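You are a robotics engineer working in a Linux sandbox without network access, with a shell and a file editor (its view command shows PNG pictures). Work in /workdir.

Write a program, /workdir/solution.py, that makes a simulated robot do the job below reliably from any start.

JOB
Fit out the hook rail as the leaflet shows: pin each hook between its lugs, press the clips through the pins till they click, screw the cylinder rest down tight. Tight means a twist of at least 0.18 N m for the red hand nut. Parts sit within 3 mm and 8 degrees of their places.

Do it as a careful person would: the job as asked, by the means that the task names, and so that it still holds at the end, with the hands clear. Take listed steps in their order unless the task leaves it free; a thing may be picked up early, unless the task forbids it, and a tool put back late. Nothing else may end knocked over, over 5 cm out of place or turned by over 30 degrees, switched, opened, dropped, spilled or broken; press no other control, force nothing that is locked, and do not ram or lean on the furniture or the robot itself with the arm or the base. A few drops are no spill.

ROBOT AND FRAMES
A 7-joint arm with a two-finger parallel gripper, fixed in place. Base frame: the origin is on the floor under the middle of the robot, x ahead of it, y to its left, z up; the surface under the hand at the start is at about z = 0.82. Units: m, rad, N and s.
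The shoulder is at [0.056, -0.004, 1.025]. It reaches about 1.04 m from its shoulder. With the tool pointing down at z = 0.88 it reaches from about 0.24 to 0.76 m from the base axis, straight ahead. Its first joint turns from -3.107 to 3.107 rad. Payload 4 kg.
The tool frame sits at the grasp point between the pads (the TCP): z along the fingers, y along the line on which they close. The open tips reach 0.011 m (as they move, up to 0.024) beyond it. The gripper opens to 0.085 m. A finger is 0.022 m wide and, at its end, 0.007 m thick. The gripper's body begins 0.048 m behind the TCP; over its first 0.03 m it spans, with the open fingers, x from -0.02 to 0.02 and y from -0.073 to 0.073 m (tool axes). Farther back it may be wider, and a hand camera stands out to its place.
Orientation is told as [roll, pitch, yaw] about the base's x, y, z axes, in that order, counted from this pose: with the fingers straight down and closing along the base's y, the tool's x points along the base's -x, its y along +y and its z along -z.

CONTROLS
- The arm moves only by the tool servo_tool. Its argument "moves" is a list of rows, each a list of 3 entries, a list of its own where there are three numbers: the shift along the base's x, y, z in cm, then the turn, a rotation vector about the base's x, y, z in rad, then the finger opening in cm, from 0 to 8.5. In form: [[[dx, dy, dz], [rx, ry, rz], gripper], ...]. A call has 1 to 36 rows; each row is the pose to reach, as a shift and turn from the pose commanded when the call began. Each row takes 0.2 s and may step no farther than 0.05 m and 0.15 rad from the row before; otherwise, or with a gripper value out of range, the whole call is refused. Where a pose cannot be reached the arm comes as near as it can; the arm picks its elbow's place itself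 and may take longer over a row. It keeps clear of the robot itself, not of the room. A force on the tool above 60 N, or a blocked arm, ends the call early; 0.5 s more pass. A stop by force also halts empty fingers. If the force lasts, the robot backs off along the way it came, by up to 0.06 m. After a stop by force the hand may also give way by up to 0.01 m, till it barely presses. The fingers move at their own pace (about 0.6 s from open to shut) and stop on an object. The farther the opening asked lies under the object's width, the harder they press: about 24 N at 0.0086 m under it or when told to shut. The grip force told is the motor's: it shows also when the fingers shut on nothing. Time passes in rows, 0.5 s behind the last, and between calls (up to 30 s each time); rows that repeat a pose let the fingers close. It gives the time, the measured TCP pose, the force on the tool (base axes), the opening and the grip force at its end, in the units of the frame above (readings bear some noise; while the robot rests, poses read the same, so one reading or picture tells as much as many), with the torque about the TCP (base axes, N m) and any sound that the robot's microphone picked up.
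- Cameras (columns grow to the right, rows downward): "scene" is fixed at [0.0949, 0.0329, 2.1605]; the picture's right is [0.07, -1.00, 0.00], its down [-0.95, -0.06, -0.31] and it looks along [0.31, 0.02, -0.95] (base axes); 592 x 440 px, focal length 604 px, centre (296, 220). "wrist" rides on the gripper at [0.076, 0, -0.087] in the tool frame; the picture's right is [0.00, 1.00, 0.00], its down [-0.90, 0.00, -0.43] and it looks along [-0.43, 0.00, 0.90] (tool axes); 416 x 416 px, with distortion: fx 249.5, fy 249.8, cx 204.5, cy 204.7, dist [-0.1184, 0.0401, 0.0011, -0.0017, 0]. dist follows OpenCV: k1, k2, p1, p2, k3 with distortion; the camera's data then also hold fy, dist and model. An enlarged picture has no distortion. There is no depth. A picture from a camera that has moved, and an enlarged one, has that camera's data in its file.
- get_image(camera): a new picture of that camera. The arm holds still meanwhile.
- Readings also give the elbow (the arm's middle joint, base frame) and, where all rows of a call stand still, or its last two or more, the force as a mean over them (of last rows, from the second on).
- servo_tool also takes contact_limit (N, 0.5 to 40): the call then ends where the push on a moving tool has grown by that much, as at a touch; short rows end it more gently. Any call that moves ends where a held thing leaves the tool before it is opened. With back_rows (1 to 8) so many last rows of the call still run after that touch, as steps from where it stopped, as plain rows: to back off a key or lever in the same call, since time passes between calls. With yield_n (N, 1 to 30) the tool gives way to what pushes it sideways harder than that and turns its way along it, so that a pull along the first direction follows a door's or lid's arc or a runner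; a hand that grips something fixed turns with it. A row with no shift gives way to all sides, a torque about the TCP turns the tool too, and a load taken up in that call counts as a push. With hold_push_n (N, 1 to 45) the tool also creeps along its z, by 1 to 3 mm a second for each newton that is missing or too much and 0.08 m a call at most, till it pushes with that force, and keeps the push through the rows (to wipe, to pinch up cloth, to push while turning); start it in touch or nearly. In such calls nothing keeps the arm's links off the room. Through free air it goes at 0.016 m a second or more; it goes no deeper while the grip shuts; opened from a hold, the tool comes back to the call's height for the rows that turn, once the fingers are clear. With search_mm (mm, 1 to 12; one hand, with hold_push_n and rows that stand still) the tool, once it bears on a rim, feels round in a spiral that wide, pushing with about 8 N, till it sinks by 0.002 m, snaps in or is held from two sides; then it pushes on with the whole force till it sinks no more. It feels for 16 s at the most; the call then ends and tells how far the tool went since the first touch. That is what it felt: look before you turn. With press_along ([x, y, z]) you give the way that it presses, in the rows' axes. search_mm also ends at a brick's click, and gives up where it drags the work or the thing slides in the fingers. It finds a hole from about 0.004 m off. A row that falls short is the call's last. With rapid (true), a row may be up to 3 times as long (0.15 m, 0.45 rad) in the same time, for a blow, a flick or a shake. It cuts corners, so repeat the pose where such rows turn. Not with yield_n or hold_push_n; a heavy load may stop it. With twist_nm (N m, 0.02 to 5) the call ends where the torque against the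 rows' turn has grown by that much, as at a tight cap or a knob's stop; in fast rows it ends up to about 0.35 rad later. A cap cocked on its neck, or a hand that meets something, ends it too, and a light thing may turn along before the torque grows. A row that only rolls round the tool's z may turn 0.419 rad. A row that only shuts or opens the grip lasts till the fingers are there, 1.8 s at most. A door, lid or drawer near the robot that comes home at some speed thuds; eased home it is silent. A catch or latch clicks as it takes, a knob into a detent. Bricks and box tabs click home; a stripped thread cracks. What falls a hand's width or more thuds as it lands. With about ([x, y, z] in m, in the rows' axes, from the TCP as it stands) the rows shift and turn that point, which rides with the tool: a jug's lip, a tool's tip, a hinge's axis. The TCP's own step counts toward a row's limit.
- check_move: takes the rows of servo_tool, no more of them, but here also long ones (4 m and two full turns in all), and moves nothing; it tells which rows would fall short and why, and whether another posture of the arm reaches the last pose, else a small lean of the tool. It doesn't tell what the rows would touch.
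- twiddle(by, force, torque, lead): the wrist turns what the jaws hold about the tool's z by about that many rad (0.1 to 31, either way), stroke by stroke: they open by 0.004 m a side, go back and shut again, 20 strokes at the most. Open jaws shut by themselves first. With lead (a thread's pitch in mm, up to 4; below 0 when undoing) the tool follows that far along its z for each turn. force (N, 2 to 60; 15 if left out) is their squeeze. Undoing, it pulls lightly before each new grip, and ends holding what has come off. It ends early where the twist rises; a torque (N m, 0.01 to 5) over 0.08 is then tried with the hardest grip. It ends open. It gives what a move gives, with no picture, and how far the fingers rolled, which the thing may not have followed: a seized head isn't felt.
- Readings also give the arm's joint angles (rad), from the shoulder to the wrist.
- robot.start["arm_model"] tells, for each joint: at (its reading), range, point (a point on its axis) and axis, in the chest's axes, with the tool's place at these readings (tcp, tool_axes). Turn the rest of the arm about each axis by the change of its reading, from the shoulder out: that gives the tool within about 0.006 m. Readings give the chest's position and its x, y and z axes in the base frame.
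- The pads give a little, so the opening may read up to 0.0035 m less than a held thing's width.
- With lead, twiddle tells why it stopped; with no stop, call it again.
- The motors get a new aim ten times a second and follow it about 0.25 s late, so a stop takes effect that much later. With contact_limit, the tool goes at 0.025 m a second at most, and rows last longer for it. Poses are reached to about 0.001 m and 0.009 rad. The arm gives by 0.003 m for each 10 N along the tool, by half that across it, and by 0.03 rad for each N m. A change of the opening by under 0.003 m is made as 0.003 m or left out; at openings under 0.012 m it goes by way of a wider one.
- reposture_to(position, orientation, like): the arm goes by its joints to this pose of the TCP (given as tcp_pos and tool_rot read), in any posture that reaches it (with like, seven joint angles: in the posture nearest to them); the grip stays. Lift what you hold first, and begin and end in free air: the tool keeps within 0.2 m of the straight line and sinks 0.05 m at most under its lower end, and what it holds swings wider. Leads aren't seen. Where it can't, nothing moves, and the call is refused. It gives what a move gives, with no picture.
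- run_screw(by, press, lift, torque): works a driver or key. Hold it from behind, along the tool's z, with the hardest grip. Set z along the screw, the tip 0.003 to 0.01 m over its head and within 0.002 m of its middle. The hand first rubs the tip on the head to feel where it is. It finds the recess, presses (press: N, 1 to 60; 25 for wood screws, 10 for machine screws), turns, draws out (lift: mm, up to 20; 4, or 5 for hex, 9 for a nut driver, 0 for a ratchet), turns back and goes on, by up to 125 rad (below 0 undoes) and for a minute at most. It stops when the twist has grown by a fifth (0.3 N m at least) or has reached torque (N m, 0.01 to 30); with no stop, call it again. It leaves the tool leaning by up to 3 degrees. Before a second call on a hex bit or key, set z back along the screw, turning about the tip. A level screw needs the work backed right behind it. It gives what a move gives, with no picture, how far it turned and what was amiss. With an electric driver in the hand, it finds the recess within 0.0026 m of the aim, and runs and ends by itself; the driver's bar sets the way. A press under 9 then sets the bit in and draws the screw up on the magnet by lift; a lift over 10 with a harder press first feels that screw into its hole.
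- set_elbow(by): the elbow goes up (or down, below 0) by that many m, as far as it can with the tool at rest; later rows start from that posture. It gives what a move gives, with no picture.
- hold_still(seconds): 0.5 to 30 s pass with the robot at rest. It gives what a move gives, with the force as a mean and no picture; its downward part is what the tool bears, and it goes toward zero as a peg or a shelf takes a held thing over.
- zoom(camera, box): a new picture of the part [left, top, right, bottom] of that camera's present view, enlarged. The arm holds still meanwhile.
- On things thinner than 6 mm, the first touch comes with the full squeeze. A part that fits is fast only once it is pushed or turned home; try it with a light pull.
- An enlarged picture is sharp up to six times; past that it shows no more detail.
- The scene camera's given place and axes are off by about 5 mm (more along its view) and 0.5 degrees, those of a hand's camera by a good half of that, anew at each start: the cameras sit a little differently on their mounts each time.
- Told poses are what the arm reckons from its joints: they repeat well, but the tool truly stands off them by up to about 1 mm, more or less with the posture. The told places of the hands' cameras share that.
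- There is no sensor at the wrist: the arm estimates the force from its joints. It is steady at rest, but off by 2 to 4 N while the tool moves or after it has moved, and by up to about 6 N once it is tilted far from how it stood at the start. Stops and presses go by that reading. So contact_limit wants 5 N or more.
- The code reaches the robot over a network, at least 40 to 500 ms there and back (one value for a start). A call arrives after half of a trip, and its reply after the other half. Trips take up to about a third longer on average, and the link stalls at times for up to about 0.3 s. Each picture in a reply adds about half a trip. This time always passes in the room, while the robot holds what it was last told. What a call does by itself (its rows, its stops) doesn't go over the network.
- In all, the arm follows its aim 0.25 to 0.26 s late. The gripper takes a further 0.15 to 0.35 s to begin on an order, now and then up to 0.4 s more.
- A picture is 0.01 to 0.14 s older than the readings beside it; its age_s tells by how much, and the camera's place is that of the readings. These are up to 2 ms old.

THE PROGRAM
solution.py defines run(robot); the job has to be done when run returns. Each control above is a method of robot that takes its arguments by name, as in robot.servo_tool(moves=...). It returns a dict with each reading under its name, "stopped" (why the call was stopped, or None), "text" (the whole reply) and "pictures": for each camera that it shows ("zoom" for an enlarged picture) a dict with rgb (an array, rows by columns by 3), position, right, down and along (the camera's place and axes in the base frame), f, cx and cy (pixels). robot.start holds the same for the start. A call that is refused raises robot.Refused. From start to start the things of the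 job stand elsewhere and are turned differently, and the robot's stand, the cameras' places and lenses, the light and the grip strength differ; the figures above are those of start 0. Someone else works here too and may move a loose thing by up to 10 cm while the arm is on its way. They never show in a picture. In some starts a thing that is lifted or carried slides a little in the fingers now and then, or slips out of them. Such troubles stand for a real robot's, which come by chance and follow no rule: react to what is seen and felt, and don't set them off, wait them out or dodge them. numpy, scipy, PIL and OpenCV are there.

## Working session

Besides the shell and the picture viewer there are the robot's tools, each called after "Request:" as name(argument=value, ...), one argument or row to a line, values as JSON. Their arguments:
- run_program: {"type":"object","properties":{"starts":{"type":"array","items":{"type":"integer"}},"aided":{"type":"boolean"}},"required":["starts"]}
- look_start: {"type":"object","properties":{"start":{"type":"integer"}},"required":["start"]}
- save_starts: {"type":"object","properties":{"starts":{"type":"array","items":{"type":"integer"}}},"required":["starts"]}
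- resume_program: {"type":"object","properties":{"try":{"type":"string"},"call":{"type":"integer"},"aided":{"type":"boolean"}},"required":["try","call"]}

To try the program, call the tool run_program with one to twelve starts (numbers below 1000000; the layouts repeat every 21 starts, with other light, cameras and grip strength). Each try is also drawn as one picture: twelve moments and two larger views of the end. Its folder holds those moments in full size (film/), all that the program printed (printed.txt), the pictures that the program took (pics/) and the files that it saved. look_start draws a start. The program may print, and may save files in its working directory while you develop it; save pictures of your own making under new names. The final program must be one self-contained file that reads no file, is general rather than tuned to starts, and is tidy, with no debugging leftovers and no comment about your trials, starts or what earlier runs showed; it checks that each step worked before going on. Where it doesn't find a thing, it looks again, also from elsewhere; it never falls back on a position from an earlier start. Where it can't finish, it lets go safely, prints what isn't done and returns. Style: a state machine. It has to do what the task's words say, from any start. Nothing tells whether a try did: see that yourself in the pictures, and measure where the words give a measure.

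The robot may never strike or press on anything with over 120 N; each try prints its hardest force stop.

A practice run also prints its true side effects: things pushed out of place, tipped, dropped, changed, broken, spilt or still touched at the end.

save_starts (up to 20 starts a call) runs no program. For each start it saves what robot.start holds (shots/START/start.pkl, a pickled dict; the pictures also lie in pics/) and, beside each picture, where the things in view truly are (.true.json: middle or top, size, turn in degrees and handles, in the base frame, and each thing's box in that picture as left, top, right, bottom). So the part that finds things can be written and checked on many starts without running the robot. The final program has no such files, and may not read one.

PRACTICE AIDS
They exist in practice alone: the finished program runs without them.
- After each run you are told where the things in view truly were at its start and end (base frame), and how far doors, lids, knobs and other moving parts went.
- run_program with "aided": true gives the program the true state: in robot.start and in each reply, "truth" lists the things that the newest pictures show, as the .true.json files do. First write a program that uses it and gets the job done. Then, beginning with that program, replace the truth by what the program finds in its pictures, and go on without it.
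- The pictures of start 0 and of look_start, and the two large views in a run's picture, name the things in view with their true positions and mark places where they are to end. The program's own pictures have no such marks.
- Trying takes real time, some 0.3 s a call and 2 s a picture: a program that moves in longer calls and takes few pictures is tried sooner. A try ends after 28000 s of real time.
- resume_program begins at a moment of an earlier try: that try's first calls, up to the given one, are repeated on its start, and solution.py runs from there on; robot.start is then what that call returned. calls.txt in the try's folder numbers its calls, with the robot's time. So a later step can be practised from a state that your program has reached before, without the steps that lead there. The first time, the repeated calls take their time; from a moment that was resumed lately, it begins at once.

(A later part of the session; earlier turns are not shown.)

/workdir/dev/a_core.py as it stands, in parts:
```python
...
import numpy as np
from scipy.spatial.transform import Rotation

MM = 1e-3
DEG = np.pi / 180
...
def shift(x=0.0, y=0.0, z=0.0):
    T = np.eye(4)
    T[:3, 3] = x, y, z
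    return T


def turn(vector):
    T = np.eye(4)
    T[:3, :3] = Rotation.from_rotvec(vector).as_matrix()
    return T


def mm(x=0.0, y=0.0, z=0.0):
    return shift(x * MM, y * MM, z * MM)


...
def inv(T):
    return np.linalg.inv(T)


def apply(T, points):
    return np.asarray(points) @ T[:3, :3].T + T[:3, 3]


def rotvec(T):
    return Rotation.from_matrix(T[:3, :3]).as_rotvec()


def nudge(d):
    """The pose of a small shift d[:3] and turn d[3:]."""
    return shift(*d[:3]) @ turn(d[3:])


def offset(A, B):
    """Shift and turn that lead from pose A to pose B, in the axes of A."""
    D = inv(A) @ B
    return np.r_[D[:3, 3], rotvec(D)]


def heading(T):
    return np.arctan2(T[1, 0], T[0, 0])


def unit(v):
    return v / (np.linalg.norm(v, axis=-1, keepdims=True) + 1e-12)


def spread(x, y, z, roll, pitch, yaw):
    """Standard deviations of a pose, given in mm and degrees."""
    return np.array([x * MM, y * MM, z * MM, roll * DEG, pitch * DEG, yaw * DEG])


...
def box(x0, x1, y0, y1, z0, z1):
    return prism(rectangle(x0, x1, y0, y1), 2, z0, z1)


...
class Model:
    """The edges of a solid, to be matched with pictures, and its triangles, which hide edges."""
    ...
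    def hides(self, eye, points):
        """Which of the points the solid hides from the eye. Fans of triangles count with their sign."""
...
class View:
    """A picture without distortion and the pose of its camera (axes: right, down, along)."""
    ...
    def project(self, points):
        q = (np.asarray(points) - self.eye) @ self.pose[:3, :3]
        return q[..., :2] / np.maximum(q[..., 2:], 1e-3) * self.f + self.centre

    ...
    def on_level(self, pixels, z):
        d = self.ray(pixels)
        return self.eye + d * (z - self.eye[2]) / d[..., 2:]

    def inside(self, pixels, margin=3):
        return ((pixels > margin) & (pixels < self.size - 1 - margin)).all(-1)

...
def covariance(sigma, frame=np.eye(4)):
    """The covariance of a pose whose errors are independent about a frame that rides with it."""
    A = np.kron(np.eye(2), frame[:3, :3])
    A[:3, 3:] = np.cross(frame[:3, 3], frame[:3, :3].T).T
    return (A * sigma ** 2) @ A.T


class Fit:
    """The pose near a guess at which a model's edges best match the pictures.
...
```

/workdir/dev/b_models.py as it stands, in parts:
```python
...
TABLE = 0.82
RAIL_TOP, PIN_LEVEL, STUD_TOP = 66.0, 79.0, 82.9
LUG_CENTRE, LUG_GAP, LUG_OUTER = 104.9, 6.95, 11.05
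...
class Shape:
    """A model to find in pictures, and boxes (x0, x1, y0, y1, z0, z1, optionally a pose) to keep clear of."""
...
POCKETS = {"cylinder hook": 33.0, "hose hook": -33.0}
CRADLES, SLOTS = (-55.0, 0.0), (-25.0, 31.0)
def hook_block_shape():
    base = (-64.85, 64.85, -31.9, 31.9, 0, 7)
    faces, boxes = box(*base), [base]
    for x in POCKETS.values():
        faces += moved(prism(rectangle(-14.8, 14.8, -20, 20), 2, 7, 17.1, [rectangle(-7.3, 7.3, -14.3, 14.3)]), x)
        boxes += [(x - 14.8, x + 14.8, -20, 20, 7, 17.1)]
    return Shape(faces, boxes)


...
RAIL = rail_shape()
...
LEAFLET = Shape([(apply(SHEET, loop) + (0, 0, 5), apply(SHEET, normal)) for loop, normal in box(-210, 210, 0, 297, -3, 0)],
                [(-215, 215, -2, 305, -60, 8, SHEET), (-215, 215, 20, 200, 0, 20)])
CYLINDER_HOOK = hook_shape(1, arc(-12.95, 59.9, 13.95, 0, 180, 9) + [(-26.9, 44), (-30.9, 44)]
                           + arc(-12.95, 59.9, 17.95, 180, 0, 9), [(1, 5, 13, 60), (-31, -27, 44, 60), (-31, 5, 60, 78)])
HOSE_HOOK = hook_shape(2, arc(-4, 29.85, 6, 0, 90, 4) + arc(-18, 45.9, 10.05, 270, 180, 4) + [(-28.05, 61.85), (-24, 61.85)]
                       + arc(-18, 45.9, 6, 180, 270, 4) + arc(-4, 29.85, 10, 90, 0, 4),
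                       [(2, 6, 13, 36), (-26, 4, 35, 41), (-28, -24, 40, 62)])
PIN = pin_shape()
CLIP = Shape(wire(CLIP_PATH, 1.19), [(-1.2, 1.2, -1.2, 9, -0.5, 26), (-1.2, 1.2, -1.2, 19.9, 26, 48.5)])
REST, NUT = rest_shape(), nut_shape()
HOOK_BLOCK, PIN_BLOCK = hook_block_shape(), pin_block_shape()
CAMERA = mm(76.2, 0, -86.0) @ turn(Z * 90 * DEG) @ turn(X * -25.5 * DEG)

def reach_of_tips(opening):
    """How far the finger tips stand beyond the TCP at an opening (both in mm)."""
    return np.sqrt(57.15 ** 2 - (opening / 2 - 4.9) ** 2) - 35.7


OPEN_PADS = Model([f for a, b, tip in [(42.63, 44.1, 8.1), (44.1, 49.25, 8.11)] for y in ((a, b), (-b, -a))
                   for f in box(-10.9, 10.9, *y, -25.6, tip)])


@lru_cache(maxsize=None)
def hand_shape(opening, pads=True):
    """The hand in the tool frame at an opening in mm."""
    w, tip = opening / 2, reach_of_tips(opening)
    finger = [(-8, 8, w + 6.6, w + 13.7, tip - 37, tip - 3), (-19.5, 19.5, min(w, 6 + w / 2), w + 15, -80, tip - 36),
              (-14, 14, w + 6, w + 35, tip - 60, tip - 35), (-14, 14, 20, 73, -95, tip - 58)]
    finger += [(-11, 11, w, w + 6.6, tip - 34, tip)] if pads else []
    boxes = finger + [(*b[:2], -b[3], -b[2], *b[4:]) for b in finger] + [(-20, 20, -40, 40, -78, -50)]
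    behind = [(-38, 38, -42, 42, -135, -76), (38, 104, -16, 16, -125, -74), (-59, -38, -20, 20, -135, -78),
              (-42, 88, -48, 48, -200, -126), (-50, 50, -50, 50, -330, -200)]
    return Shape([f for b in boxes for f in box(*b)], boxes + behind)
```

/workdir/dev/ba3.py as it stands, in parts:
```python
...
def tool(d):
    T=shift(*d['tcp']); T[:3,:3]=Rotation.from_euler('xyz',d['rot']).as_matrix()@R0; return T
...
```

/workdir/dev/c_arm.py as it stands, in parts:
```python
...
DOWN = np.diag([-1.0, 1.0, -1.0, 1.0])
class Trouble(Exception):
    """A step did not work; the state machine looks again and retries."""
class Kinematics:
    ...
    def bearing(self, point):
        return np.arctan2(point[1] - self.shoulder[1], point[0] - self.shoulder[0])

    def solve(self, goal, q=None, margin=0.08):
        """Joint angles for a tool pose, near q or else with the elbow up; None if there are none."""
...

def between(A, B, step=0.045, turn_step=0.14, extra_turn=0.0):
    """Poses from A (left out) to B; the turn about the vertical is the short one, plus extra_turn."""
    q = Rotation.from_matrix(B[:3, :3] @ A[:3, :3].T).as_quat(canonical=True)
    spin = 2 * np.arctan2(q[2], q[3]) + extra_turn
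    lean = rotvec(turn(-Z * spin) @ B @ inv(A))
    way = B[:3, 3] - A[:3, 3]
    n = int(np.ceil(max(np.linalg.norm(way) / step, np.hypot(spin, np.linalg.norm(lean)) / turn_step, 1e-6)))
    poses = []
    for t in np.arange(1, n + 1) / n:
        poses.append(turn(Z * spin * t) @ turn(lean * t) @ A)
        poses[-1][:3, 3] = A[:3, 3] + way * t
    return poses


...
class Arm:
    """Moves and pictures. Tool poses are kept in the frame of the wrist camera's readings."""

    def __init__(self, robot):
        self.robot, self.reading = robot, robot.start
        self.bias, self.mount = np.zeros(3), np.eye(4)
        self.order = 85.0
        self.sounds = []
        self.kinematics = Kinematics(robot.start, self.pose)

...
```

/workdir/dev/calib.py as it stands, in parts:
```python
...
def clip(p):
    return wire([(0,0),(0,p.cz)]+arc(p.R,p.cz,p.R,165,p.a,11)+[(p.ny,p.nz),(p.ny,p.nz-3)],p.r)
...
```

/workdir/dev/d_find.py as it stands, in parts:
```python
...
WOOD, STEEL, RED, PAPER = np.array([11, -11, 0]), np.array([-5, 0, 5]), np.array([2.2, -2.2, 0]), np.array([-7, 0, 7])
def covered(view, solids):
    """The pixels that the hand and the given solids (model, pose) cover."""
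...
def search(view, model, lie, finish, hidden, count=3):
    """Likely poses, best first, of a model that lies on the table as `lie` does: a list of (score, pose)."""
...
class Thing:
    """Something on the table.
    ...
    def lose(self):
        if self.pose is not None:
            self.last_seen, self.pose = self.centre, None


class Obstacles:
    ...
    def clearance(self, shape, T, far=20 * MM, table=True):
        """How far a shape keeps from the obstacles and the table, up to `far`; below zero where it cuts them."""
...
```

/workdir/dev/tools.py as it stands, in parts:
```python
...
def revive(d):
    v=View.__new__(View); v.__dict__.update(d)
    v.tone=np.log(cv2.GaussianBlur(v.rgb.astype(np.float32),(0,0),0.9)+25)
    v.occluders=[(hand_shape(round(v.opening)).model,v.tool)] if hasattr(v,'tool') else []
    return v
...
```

View /workdir/tmp/b.png

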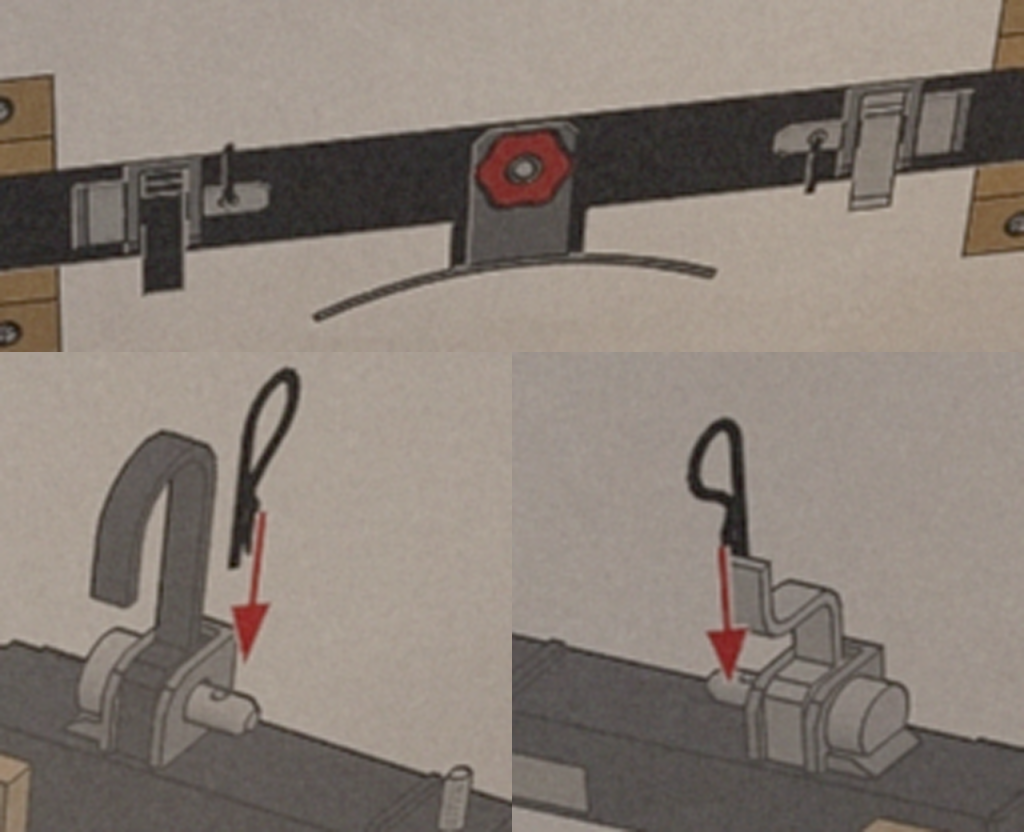

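```bash
cd /workdir
python3 - <<'E'
s=open('dev/b_models.py').read()
a=s.index("def reach_of_tips")
s=s[:a]+'''def reach_of_tips(opening):
    """How far the finger tips reach beyond the TCP at an opening (both in mm)."""
    return np.sqrt(57.15 ** 2 - (opening / 2 - 4.9) ** 2) - 32.2


OPEN_PADS = Model([f for a, b, tip in [(42.63, 44.1, 8.1), (44.1, 49.25, 8.11)] for y in ((a, b), (-b, -a))
                   for f in box(-10.9, 10.9, *y, -25.6, tip)])


@lru_cache(maxsize=None)
def hand_shape(opening):
    """The hand in the tool frame at an opening in mm. The pads look 3.5 mm shorter than they reach."""
    w, tip = opening / 2, reach_of_tips(opening)

    def fingers(end):
        one = [(-11, 11, w, w + 6.6, tip - 37.5, end), (-8, 8, w + 6.6, w + 13.7, tip - 40.5, tip - 6.5),
               (-19.5, 19.5, min(w, 6 + w / 2), w + 15, -80, tip - 39.5), (-14, 14, w + 6, w + 35, tip - 63.5, tip - 38.5),
               (-14, 14, 20, 73, -95, tip - 61.5)]
        return one + [(*b[:2], -b[3], -b[2], *b[4:]) for b in one] + [(-20, 20, -40, 40, -78, -48)]

    behind = [(-38, 38, -42, 42, -135, -76), (38, 104, -16, 16, -125, -74), (-59, -38, -20, 20, -135, -78),
              (-42, 88, -48, 48, -200, -126), (-50, 50, -50, 50, -330, -200)]
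    return Shape([f for b in fingers(tip - 3.5) for f in box(*b)], fingers(tip) + behind)
'''
open('dev/b_models.py','w').write(s)

s=open('dev/c_arm.py').read()
a=s.index("def between(")
s=s[:a]+'''def twist(T):
    """The part of a rotation that is about the vertical."""
    return np.arctan2(T[1, 0] - T[0, 1], T[0, 0] + T[1, 1])


def wrap(angle):
    return (angle + np.pi) % (2 * np.pi) - np.pi


def between(A, B, step=0.045, turn_step=0.12, extra_turn=0.0):
    """Poses from A (left out) to B; the turn about the vertical is the short one, plus extra_turn."""
    spin = twist(B @ inv(A)) + extra_turn
    lean = rotvec(turn(-Z * spin) @ B @ inv(A))
    way = B[:3, 3] - A[:3, 3]
    n = int(np.ceil(max(np.linalg.norm(way) / step, np.hypot(spin, np.linalg.norm(lean)) / turn_step, 1e-6)))
    poses = []
    for t in np.arange(1, n + 1) / n:
        poses.append(turn(Z * spin * t) @ turn(lean * t) @ A)
        poses[-1][:3, 3] = A[:3, 3] + way * t
    return poses


def looking_at(point, side, lean, distance, aside=10 * DEG):
    """The tool pose from which the camera sees a point from a distance.

    side is the compass direction from the tool to its camera, lean the angle of the sight line from straight
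    down toward the fingers' side, aside the angle by which the point lies off the picture's middle, away from them.
    """
    T = turn(Z * (side + np.pi)) @ turn(Y * (25.5 * DEG - lean - aside)) @ DOWN
    sight = apply(turn(Z * (side + np.pi)) @ turn(-Y * lean), -Z)
    return shift(*(point - distance * sight - apply(T, CAMERA[:3, 3]))) @ T


class Arm:
    """Moves and pictures. Tool poses are kept in the frame of the wrist camera's readings."""

    def __init__(self, robot):
        self.robot, self.reading = robot, robot.start
        self.bias, self.mount = np.zeros(3), np.eye(4)
        self.order = 85.0
        self.heard = ""
        self.kinematics = Kinematics(robot.start, self.pose)

    @property
    def pose(self):
        T = shift(*(self.reading["tcp_pos"] + self.bias))
        T[:3, :3] = Rotation.from_euler("xyz", self.reading["tool_rot"]).as_matrix()
        return T @ DOWN

    @property
    def opening(self):
        return self.reading["opening"] / MM

    @property
    def force(self):
        return np.array(self.reading.get("mean force", self.reading["force"]))

    def call(self, name, **arguments):
        try:
            self.reading = getattr(self.robot, name)(**arguments)
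        except self.robot.Refused as refusal:
            raise Trouble(f"{name} was refused: {refusal}") from None
        self.heard += str(self.reading.get("sound", ""))
        return self.reading["stopped"]

    def winding(self, T):
        """How far the camera of a tool pose is turned from facing away from the base."""
        return wrap(twist(T @ DOWN) - np.pi - self.kinematics.bearing(T[:3, 3]))

    def extra_turn(self, goal):
        """The whole turns to add to the short way round, so that the wrist stays within its range."""
        now, there = self.winding(self.pose), self.winding(goal)
        now += 2 * np.pi * round((self.reading["joint angles"][6] - now) / (2 * np.pi))
        there = min((w for w in there + 2 * np.pi * np.arange(-1, 2) if abs(w) < np.pi + 0.15), key=lambda w: abs(w - now))
        swing = wrap(self.kinematics.bearing(goal[:3, 3]) - self.kinematics.bearing(self.pose[:3, 3]))
        return 2 * np.pi * round((there - now + swing - twist(goal @ inv(self.pose))) / (2 * np.pi))

    def follow(self, poses, **options):
        """Runs along the poses and comes to rest; returns why the arm stopped early, if it did."""
        while poses:
            now = self.pose
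            poses = between(now, poses[0], 0.049, 0.14) + poses[1:]
            turned = np.cumsum([np.linalg.norm(rotvec(a @ inv(b))) for a, b in zip(poses, [now] + poses)])
            n = min(34, int((turned < 2).sum()))
            batch, poses = poses[:n], poses[n:]
            rows = [[((T[:3, 3] - now[:3, 3]) * 100).tolist(), rotvec(T @ inv(now)).tolist(), self.order / 10]
                    for T in batch + batch[-1:] * (0 if poses else 2)]
            if self.call("servo_tool", moves=rows, **options):
                return self.reading["stopped"]
        return None

    def move(self, goal, step=0.045, extra_turn=0.0, **options):
        """A straight move that has to arrive."""
        stopped = self.follow(between(self.pose, goal, step, extra_turn=extra_turn), **options)
        error = offset(self.pose, goal)
        if stopped or np.linalg.norm(error[:3]) > 6 * MM or np.linalg.norm(error[3:]) > 3 * DEG:
            raise Trouble(f"the arm did not get there ({stopped or 'out of reach'})")

    def aim(self, goal, way, point):
        """Lines a point of the tool up with its place at the goal, across the way that it will go next.

        The arm ignores steps under a millimetre, so each correction is made with a short run-up.
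        """
        way = unit(way)
        for _ in range(5):
            miss = apply(goal, point) - apply(self.pose, point)
            if np.linalg.norm(np.cross(miss, way)) < 0.25 * MM and np.linalg.norm(offset(self.pose, goal)[3:]) < 0.6 * DEG:
                return
            target = self.pose @ nudge(offset(self.pose, goal) * 0.85)
            if self.follow([shift(*(-3 * MM * way)) @ target, target]):
                raise Trouble(f"the arm stopped ({self.reading['stopped']})")

    def grip(self, opening):
        self.order = float(np.clip(opening, 0, 85))
        self.call("servo_tool", moves=[[[0, 0, 0], [0, 0, 0], self.order / 10]] * 4)

    def view(self, point, half):
        """An enlarged wrist picture of a point with `half` metres around it."""
        q = apply(inv(self.pose @ CAMERA @ self.mount), point)
        lens = self.robot.start["pictures"]["wrist"]
        size = np.array(lens["rgb"].shape[1::-1])
        slope = q[:2] / max(q[2], 0.02)
        k1, k2 = lens.get("dist", (0, 0))[:2]
        r2 = min(slope @ slope, 1.0)
        centre = slope * (1 + k1 * r2 + k2 * r2 ** 2) * lens["f"] + (lens["cx"], lens["cy"])
        reach = np.clip(half / max(q[2], 0.02) * lens["f"], size.min() / 12, size.min() / 2 - 0.1)
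        centre = np.clip(centre, reach + 0.05, size - reach - 0.05)
        reply = self.robot.zoom(camera="wrist", box=np.r_[centre - reach, centre + reach].tolist())
        view = View(reply["pictures"]["zoom"], self.mount)
        view.tool = view.told @ inv(CAMERA)
        view.occluders = [(hand_shape(round(self.opening)).model, view.tool)]
        self.bias = view.tool[:3, 3] - self.reading["tcp_pos"]
        return view

    def reposture(self, goal):
        """Goes to a pose high above the table by the joints, into the plain elbow-up posture."""
        like = self.kinematics.solve(goal)
        if like is None:
            raise Trouble("a pose is out of reach")
        angles = Rotation.from_matrix((goal @ DOWN)[:3, :3]).as_euler("xyz")
        self.call("reposture_to", position=(goal[:3, 3] - self.bias).tolist(), orientation=angles.tolist(), like=like.tolist())
        self.call("hold_still", seconds=0.5)
'''
open('dev/c_arm.py','w').write(s)
E
cat > dev/e_place.py <<'E'


# ---------------------------------------------------------------- the workplace

FLAT = spread(4, 4, 1, 0.2, 0.2, 3)
SEEN = 0.42


def angle_between(a, b):
    return np.arccos(np.clip(unit(a) @ unit(b), -1, 1))


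class Workplace(Arm):
    """The arm together with what it knows of the table: where things are, and how to get about among them."""

    def __init__(self, robot):
        super().__init__(robot)
        flip = turn(Z * np.pi)
        self.rail, self.leaflet = Thing("hook rail", RAIL, STEEL), Thing("leaflet", LEAFLET, PAPER)
        self.blocks = [Thing("hook block", HOOK_BLOCK, WOOD), Thing("pin block", PIN_BLOCK, WOOD)]
        pockets = [mm(x, 0, 20.6) @ way for x in POCKETS for way in (np.eye(4), flip)]
        cradles = [mm(x, 0, 22.8) @ turn(Z * way * DEG) @ mm(-20.4) for x in CRADLES for way in (90, -90)]
        slots = [mm(55, y, 7.9) @ way @ mm(y=-3) for y in SLOTS for way in (np.eye(4), flip)]

        def on_either_side(height):
            return [mm(z=height) @ turn(Y * side * 90 * DEG) for side in (1, -1)]

        self.hooks = [Thing(name, shape, None, [mm(z=13), *on_either_side(6)], self.blocks[0], pockets)
                      for name, shape in (("cylinder hook", CYLINDER_HOOK), ("hose hook", HOSE_HOOK))]
        self.pins = [Thing(f"{side} pin", PIN, None, [mm(z=7) @ turn(Y * 2.5 * DEG)], self.blocks[1], cradles)
                     for side in ("left", "right")]
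        self.clips = [Thing(f"{side} clip", CLIP, None, on_either_side(1.2), self.blocks[1], slots) for side in ("left", "right")]
        self.rest, self.nut = Thing("cylinder rest", REST, STEEL), Thing("hand nut", NUT, RED)
        self.loose = [*self.blocks, self.rest, self.nut, *self.hooks, *self.clips, *self.pins]
        self.held, self.hold = None, None

    def around(self, *but):
        return [t for t in [self.rail, self.leaflet, *self.loose] if t.pose is not None and t is not self.held and t not in but]

    def solids(self, point, *but):
        """What may hide a point from the camera."""
        near = [t for t in self.around(self.leaflet, *but) if np.linalg.norm(t.centre - point) < t.shape.model.radius + 0.1]
        carried = [(self.held.shape.model, self.pose @ self.hold)] if self.held not in (None, *but) else []
        return [(t.shape.model, t.pose) for t in near] + carried

    # ------------------------------------------------------------ getting about

    def room(self, obstacles, T):
        """How far the hand, and what it holds, keep from everything at a tool pose."""
        room = obstacles.clearance(hand_shape(round(self.opening)), T)
        return min(room, obstacles.clearance(self.held.shape, T @ self.hold)) if self.held else room

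    def reachable(self, T):
        return self.kinematics.solve(T) is not None

    def travel(self, goal):
        """Goes to a pose straight, or else up, across and down at the lowest level that is free."""
        start, obstacles, extra = self.pose, Obstacles(self.around()), self.extra_turn(goal)
        leave, arrive = (min(self.room(obstacles, T) - 1 * MM, 6 * MM) for T in (start, goal))
        near = not extra and np.linalg.norm(offset(start, goal) / spread(60, 60, 60, 30, 30, 30)) < 1

        def free(A, B, margin, extra=0.0):
            return all(self.room(obstacles, T) > margin for T in between(A, B, 12 * MM, 0.08, extra))

        def raised(T, level):
            """The pose at a level, drawn toward the base as far as the arm needs."""
            for inward in np.arange(0, 0.16, 0.03):
                P = shift(*(-inward * unit(T[:3, 3] * (1, 1, 0)) + Z * (level - T[2, 3]))) @ T
                if self.reachable(P):
                    return P
            return None

        if free(start, goal, min(leave, arrive) if near else 12 * MM, extra):
            return self.move(goal, extra_turn=extra)
        for level in min(start[2, 3], goal[2, 3]) + np.arange(0.02, 0.36, 0.025):
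            A, B = (raised(T, level) if T[2, 3] < level else T for T in (start, goal))
            if A is not None and B is not None and free(A, B, 12 * MM, extra) and free(start, A, leave) and free(B, goal, arrive):
                if A is not start:
                    self.move(A)
                self.move(B, extra_turn=extra)
                return self.move(goal) if B is not goal else None
        raise Trouble("there is no free way for the hand")

    def look_down_on(self, point, slant=0.0):
        """A picture of the table round a point, from high above."""
        outward, obstacles = self.kinematics.bearing(point), Obstacles(self.around())
        for lean in (slant, slant - 12 * DEG, slant - 24 * DEG, slant + 15 * DEG):
            for distance in (0.42, 0.36, 0.48):
                T = looking_at(np.r_[point[:2], TABLE], outward, lean, distance)
                if self.room(obstacles, T) > 15 * MM and self.reachable(T):
                    self.grip(85)
                    self.travel(T)
                    return self.view(np.r_[point[:2], TABLE], 0.17)
        return None

    def look_at(self, points, side, lean, half, thing, distance=0.21, unlike=()):
        """A close picture of points of a thing, from about the given side and lean and unlike other views."""
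        centre = (points.min(0) + points.max(0)) / 2
        solids, obstacles = self.solids(centre, thing), Obstacles(self.around())

        def sight(side, lean):
            return np.array([np.cos(side) * np.sin(lean), np.sin(side) * np.sin(lean), np.cos(lean)])

        options = []
        for s in side + np.arange(12) * 30 * DEG:
            for l in np.array([0, 25, 45]) * DEG:
                eye = centre + sight(s, l) * distance
                hidden = np.any([m.hides(apply(inv(T), eye), apply(inv(T), points)) for m, T in solids] + [0 * points[:, 0]], 0)
                cost = 2 * hidden.mean() + angle_between(sight(s, l), sight(side, lean)) + 0.1 * abs(wrap(s - side))
                cost += 2 * any(angle_between(eye - centre, v.eye - centre) < 35 * DEG for v in unlike)
                options += [(cost + extra, s, l, distance + extra / 4) for extra in (0, 0.25)]
        for _, s, l, d in sorted(options):
            T = looking_at(centre, s, l, d)
            if obstacles.clearance(hand_shape(85), T) > 12 * MM and self.reachable(T):
                self.travel(T)
                if self.order < 85:
                    self.grip(85)
                return self.view(centre, half)
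        raise Trouble(f"there is no place from which to look at the {thing.name}")

    # ------------------------------------------------------------ the rail, and the camera on its mount

    def see_pads(self):
        """Finds roughly how the camera sits on its mount, from the pads of the open fingers."""
        self.grip(85)
        views = [self.view(apply(self.pose, np.array([2, side * 45.5, -6]) * MM), 24 * MM) for side in (-1, 1)]
        for view in views:
            view.occluders = []
        fit = Fit(views, OPEN_PADS, views[0].tool, covariance(spread(3, 3, 3, 0.4, 0.4, 0.4), CAMERA), starts=300)
        if fit.quality < SEEN:
            raise Trouble("the fingers were not made out in the picture")
        self.mount = inv(CAMERA) @ inv(fit.pose) @ views[0].pose
        return fit

    def see_rail(self, view):
        """Looks for the rail, with its front to the robot, and for the leaflet behind it."""
        for _, guess in search(view, RAIL.model, np.eye(4), STEEL, covered(view, []), 4):
            if guess[:2, 1] @ guess[:2, 3] > 0:
                fit = max((Fit([view], RAIL.model, guess @ mm(x), spread(12, 4, 1, 0.1, 0.1, 1.5), starts=60)
                           for x in range(-60, 61, 20)), key=lambda f: f.quality)
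                if fit.quality > 0.55:
                    self.rail.pose = fit.pose
                    break
        else:
            return False
        for _, guess in search(view, LEAFLET.model, np.eye(4), PAPER, covered(view, [(RAIL.model, self.rail.pose)])):
            if guess[:2, 1] @ self.rail.pose[:2, 1] > 0.8:
                fit = Fit([view], LEAFLET.model, guess, spread(20, 8, 1, 0.3, 0.1, 2.5))
                if fit.quality > 0.55:
                    self.leaflet.pose = fit.pose
                    return True
        return False

    def measure_rail(self, pads):
        """Looks at the rail from all round, and solves for its pose together with the camera's mount."""
        sightings = []
        for x, side, lean, distance, half in [(0, 90, 0, 0.36, 0.18), (-1, 180, 45, 0.2, 0.06), (-1, 60, 0, 0.2, 0.06),
                                              (1, 120, 25, 0.2, 0.06), (1, 0, 45, 0.2, 0.06), (0, -60, 45, 0.22, 0.07)]:
            spot = apply(self.rail.pose, np.array([[x * LUG_CENTRE, 0, PIN_LEVEL]]) * MM)
            view = self.look_at(spot, heading(self.rail.pose) + side * DEG, lean * DEG, half, self.rail, distance)
            frame = inv(self.rail.pose) @ shift(*spot[0])
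            fit = Fit([view], RAIL.model, self.rail.pose, covariance(spread(2, 2, 2.5, 0.6, 0.6, 0.6), frame))
            if fit.quality > SEEN:
                sightings.append((view, fit))
        if len(sightings) < 4:
            raise Trouble("the rail was not made out from close by")
        slack = covariance(spread(0.2, 0.2, 0.2, 0.02, 0.02, 0.02))

        def misfit(d):
            mount, rail = self.mount @ nudge(d[:6]), self.rail.pose @ nudge(d[6:])
            pairs = [(fit, inv(view.pose) @ fit.pose, inv(view.told @ mount) @ rail) for view, fit in sightings]
            pairs.append((pads, inv(CAMERA @ self.mount), inv(CAMERA @ mount)))
            return np.concatenate([np.linalg.solve(np.linalg.cholesky(fit.covariance + slack), offset(seen, due))
                                   for fit, seen, due in pairs])

        d = least_squares(misfit, np.zeros(12), x_scale=MM, loss="soft_l1", f_scale=2).x
        self.mount, self.rail.pose = self.mount @ nudge(d[:6]), self.rail.pose @ nudge(d[6:])

    # ------------------------------------------------------------ the loose things

    def review(self, view, wanted=None):
        """Checks the loose things in a picture from above, and looks in it for those that are missing."""
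        for thing in self.loose:
            if thing.fitted:
                continue
            if thing.pose is not None and self.gone(view, thing):
                for other in self.loose:
                    if other.holder is thing and not other.fitted and self.at_home(other):
                        other.lose()
                thing.lose()
            if thing.pose is None:
                thing.pose = self.spot(view, thing, thing is wanted)

    def at_home(self, thing):
        return thing.pose is not None and thing.holder is not None and thing.holder.pose is not None and any(
            np.linalg.norm(offset(thing.holder.pose @ home, thing.pose)[:3]) < 6 * MM for home in thing.homes)

    def gone(self, view, thing):
        """Whether the picture shows the place of a thing, and the thing is not there."""
        points = apply(thing.pose, thing.shape.model.points)
        if self.at_home(thing) or view.inside(view.project(points), 8).mean() < 0.7:
            return False
        fit = Fit([view], thing.shape.model, thing.pose, FLAT / 3, self.solids(thing.centre, thing), 10, 1)
        return fit.count > 15 and fit.quality < SEEN

    def spot(self, view, thing, thorough):
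        """Where a picture from above seems to show a thing, if anywhere."""
        model, holder, rod = thing.shape.model, thing.holder, thing.shape is PIN
        homes = [holder.pose @ home for home in thing.homes] if holder and holder.pose is not None else []
        rivals = [t.centre for t in self.around(thing) if t.shape is thing.shape or (thing in self.hooks and t in self.hooks)]

        def new(T):
            centre = apply(T, model.centre)
            return (all(np.linalg.norm(centre - c) > (12 * MM if rod else 25 * MM) for c in rivals)
                    and all(np.linalg.norm(offset(miss, T) / spread(8, 8, 12, 60, 60, 60)) > 1 for miss in thing.misses)
                    and view.inside(view.project(centre), 10) and 0.25 < np.linalg.norm(centre[:2]) < 1)

        guesses, least = [(0.85, T) for T in homes if new(T) and not rod], 0.0
        if not guesses and (thorough or rod or not holder):
            least = SEEN if thorough or not rod else 0.5
            hidden = covered(view, [(t.shape.model, t.pose) for t in self.around(*self.blocks, thing)])
            for lie in thing.lies:
                guesses += [g for g in search(view, model, lie, thing.finish, hidden, 4) if g[0] > (0.55 if thorough else 0.72)]
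        best, rating = None, 0.0
        for score, T in guesses:
            T = min([H for H in homes if np.linalg.norm(offset(H, T) / spread(9, 9, 40, 30, 30, 15)) < 1] or [T],
                    key=lambda H: np.linalg.norm(offset(H, T)))
            if new(T):
                fit = Fit([view], model, T, FLAT / (3 if any(T is H for H in homes) else 1), self.solids(T[:3, 3], thing), 30, 2)
                if fit.quality > least and fit.quality + score / 2 > rating:
                    best, rating = fit.pose, fit.quality + score / 2
        return best

    def stations(self):
        """Points over which the camera covers the table round the rail."""
        spots = [(0, -70), (-290, -60), (290, -60), (0, -270), (-290, -270), (290, -270), (330, 170), (-330, 170),
                 (-540, -100), (540, -100)]
        return [apply(self.rail.pose, np.array([x, y, 0]) * MM) for x, y in spots]

    def inspect(self, thing):
        """Measures a thing from two sides, starting from where it is thought to be; returns the views."""
        model, views = thing.shape.model, []
        first = heading(thing.pose) + np.pi
        second = min((first + k * np.pi / 2 for k in (-1, 1)), key=lambda s: abs(wrap(s - self.kinematics.bearing(thing.centre))))
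        for side, lean, least in ((first, 45 * DEG, SEEN - 0.05), (second, 25 * DEG, SEEN)):
            points = apply(thing.pose, model.points[np.linspace(0, len(model.points) - 1, 30).astype(int)])
            views.append(self.look_at(points, side, lean, model.radius + 9 * MM, thing, unlike=views))
            if not self.refit(thing, views, spread(3, 3, 4, 3, 4, 4), least):
                return None
        return views

    def refit(self, thing, views, sigma, least=SEEN):
        """Fits a thing anew to the views; a pin may be rolled any way round."""
        model, others = thing.shape.model, self.solids(thing.centre, thing)
        middle = shift(*(model.centre * (X if thing.shape is PIN else 1)))
        fit = Fit(views, model, thing.pose, covariance(sigma, middle), others)
        if thing.shape is PIN and sigma[3] > 2 * DEG:
            rolls = [Fit(views, model, fit.pose @ turn(X * roll * DEG), covariance(spread(1.5, 1.5, 2, 10, 3, 2), middle), others, 40, 2)
                     for roll in range(0, 360, 30)]
            fit = Fit(views, model, max(rolls, key=lambda f: f.quality).pose, covariance(spread(1, 1, 1, 6, 2, 2), middle), others)
        if fit.quality > least:
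            thing.pose = fit.pose
        return fit.quality > least

    def locate(self, thing):
        """Finds a thing for certain: where it was, else near there, else anywhere on the table."""
        spots = self.stations()
        near = thing.centre if thing.pose is not None else thing.last_seen
        if near is not None:
            spots = [near] + sorted(spots, key=lambda s: np.linalg.norm(s - near))
        for slant, spot in [(0.0, s) for s in spots] + [(-30 * DEG, s) for s in spots[:5]]:
            view = self.look_down_on(spot, slant)
            for _ in range(4 if view else 0):
                self.review(view, thing)
                if thing.pose is None:
                    break
                guess = thing.pose
                views = self.inspect(thing)
                if views:
                    thing.misses = []
                    return views
                thing.misses.append(guess)
                thing.lose()
                view = self.look_down_on(spot, slant)
        thing.misses = []
        raise Trouble(f"the {thing.name} was not found")
E
sed -i 's/^POCKETS = .*/POCKETS = (33.0, -33.0)/; s/POCKETS.values()/POCKETS/' dev/b_models.py
sed -i 's/^from scipy.spatial.transform/from scipy.optimize import least_squares\nfrom scipy.spatial.transform/' dev/a_core.py
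cat > dev/mk.sh <<'E'
#!/bin/sh
cd /workdir; cat dev/a_core.py dev/b_models.py dev/c_arm.py dev/d_find.py dev/e_place.py $(ls dev/f_job.py 2>/dev/null) "$@" > solution.py; python3 -c "import ast;ast.parse(open('solution.py').read())"
E
sed -i "s/'e_job'/'e_place','f_job'/; s/if hasattr(v,'tool') else/if hasattr(v,'opening') else/" dev/tools.py
cat > dev/dbg.py <<'E'

# ======== dev only
import time,pickle,sys,os
np.set_printoptions(precision=2,suppress=True,linewidth=200); U=spread(1,1,1,1,1,1)
_LOG=open('log.txt','w',buffering=1); _N=[0]; _ARM=[None]; _FITS=[]; _VIEWS=[]
def note(*a): print(f"[{_N[0]}]",*a,file=_LOG)
def fmt(T): return np.r_[T[:3,3]*1000,Rotation.from_matrix(T[:3,:3]).as_euler('xyz',degrees=True)].round(2)
_NAMES={id(v.model):k for k,v in list(globals().items()) if isinstance(v,Shape)}; _NAMES[id(OPEN_PADS)]='PADS'
_fi=Fit.__init__
def _f(self,views,model,guess,prior,*a,**k):
    _fi(self,views,model,guess,prior,*a,**k); n=_NAMES.get(id(model)); _FITS.append(([v.n for v in views],n,guess,self.pose,self.quality))
    if sys._getframe(1).f_code.co_name not in ('<listcomp>','<genexpr>','spot','gone') and (not a or len(a)<3):
        note('  fit',n,[v.n for v in views],round(self.quality,2),self.count,'d',offset(guess,self.pose)/U)
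Fit.__init__=_f
_vw=Arm.view
def _v(self,*a):
    _N[0]+=1; v=_vw(self,*a); v.n=_N[0]; v.opening=self.opening; _VIEWS.append(v); _ARM[0]=self; return v
Arm.view=_v
_cl=Arm.call
def _c(self,name,**k):
    _N[0]+=1; s=_cl(self,name,**k); r=self.reading
    ex={q:r[q] for q in r if q not in ('t','tcp_pos','tool_rot','force','torque','opening','finger_force','joint angles','elbow','chest position','chest axes','text','pictures','stopped','truth','mean force') and 'joints allow' not in q}
    if s or ex or len(k)>1 and name!='reposture_to' or np.linalg.norm(self.force)>7: note('  call',name,{q:x for q,x in k.items() if q!='moves'},'stop:',s,ex,'F',self.force,'M',np.array(r['torque']),'w',round(self.opening,1))
    return s
Arm.call=_c
def dump():
    pickle.dump(dict(views=[{k:x for k,x in v.__dict__.items() if k not in('tone','occluders')} for v in _VIEWS],fits=_FITS),open('data.pkl','wb'))
E
cat > dev/x3.py <<'E'

def run(robot):
    w=Workplace(robot); K=w.kinematics; sc=View(robot.start['pictures']['scene']); b=K.bearing(sc.on_level(sc.size/2,TABLE))
    try:
        P=np.array([K.shoulder[0]+0.54*np.cos(b),0.54*np.sin(b),TABLE]); T=looking_at(P,b,0,0.5,0)
        w.move(shift(z=1.2-w.pose[2,3])@w.pose); w.reposture(T); pads=w.see_pads(); note('mount',offset(np.eye(4),w.mount)/U)
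        assert w.see_rail(w.view(P,1)); note(fmt(w.rail.pose)); w.measure_rail(pads); note('mount',offset(np.eye(4),w.mount)/U,fmt(w.rail.pose))
        for s in w.stations()[:3]:
            t=time.time(); w.review(w.look_down_on(s)); note('review',round(time.time()-t,1),[t.name for t in w.loose if t.pose is None])
        for t in w.loose:
            if t.pose is not None: note(t.name,t.centre*1000,fmt(t.pose)[3:])
        for t in w.loose[2:]:
            t0=time.time(); w.locate(t); note('LOCATED',t.name,t.centre*1000,fmt(t.pose),round(time.time()-t0,1))
    finally: dump()
E
dev/mk.sh dev/dbg.py dev/x3.py
```

```text
(no output)
```

Request:
run_program(
  starts=[8],
  aided=true,
)

```text
start 8: the program crashed; ended at 25 s after 11 calls; force stops 0; side effects: none; picture: runs/013_start8/film.png
truly, at the start (base frame, m): cylinder hook middle [0.652, 0.019, 0.873], turned -134.0 degrees; clevis pin middle [0.471, -0.434, 0.827], turned -96.0 degrees; hose hook middle [0.699, 0.066, 0.865], turned -134.0 degrees; clevis pin middle [0.35, -0.432, 0.845], turned -82.0 degrees; cylinder rest middle [0.585, -0.116, 0.828], turned -145.0 degrees; red hand nut middle [0.502, -0.174, 0.83], turned 78.0 degrees; hook block middle [0.681, 0.037, 0.829], turned -134.0 degrees
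truly, at the end (base frame, m): cylinder hook middle [0.652, 0.019, 0.873], turned -134.0 degrees; clevis pin middle [0.471, -0.434, 0.827], turned -96.0 degrees; clevis pin middle [0.35, -0.432, 0.845], turned -82.0 degrees; cylinder rest middle [0.585, -0.116, 0.828], turned -145.0 degrees; red hand nut middle [0.502, -0.174, 0.83], turned 78.0 degrees; leaflet middle [0.851, -0.315, 0.953], turned -128.0 degrees; hook block middle [0.681, 0.037, 0.829], turned -134.0 degrees
Traceback (most recent call last):
  File "solution.py", line 1132, in run
    assert w.see_rail(w.view(P,1)); note(fmt(w.rail.pose)); w.measure_rail(pads); note('mount',offset(np.eye(4),w.mount)/U,fmt(w.rail.pose))
                                                            ~~~~~~~~~~~~~~^^^^^^
  File "solution.py", line 972, in measure_rail
    view = self.look_at(spot, heading(self.rail.pose) + side * DEG, lean * DEG, half, self.rail, distance)
  File "solution.py", line 927, in look_at
    self.travel(T)
    ~~~~~~~~~~~^^^
  File "solution.py", line 886, in travel
    return self.move(goal, extra_turn=extra)
           ~~~~~~~~~^^^^^^^^^^^^^^^^^^^^^^^^
  File "solution.py", line 635, in move
    raise Trouble(f"the arm did not get there ({stopped or 'out of reach'})")
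<run_path>.Trouble: the arm did not get there (out of reach)
```

```bash
cd /workdir && cat runs/013_start8/log.txt | cut -c1-190
```

```text
[6]   fit PADS [5, 6] 0.76 1042 d [-2.74 -0.74  5.01 -0.27  0.13  0.09]
[6] mount [ 1.05 -0.6  -5.63 -0.13 -0.21 -0.2 ]
[7]   fit LEAFLET [7] 0.93 119 d [2.94 3.21 0.12 0.03 0.01 0.58]
[7] [ 642.91 -238.66  820.04   -0.      0.   -135.  ]
[9]   fit RAIL [9] 0.75 682 d [-0.04  0.4   0.39  0.22 -0.09  0.11]
[11]   call servo_tool {} stop: None {'out of reach, approached as far as the arm can': 'row 1 (row 1: joint 4, 6 at its end (1 is at the shoulder); short by 0.009 m and 0.122 rad)'} F [0.3 
```

```bash
cd /workdir; ls; ls dev runs; wc -l dev/*.py; cat dev/mk.sh
```

```text
dev
pics
runs
shots
solution.py
start0
tmp
dev:
a_core.py
b_models.py
ba.py
ba2.py
ba3.py
c_arm.py
calib.py
d_find.py
dbg.py
e1.py
e2.py
e3.py
e_place.py
lib0.py
mk.sh
tools.py
x1.py
x2.py
x3.py

runs:
002_start1
003_start5
004_start0
005_start0
006_start0
007_start0
008_start0
009_start1
009_start11
009_start14
009_start15
009_start17
009_start18
009_start2
009_start3
009_start4
009_start5
009_start6
009_start8
010_start0
011_start0
012_start0
013_start8
  327 dev/a_core.py
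  155 dev/b_models.py
   61 dev/ba.py
   32 dev/ba2.py
   16 dev/ba3.py
  198 dev/c_arm.py
   85 dev/calib.py
  132 dev/d_find.py
   27 dev/dbg.py
   12 dev/e1.py
   32 dev/e2.py
   36 dev/e3.py
  286 dev/e_place.py
   74 dev/lib0.py
   24 dev/tools.py
   14 dev/x1.py
   19 dev/x2.py
   14 dev/x3.py
 1544 total
#!/bin/sh
cd /workdir; cat dev/a_core.py dev/b_models.py dev/c_arm.py dev/d_find.py dev/e_place.py $(ls dev/f_job.py 2>/dev/null) "$@" > solution.py; python3 -c "import ast;ast.parse(open('solution.py').read())"
```

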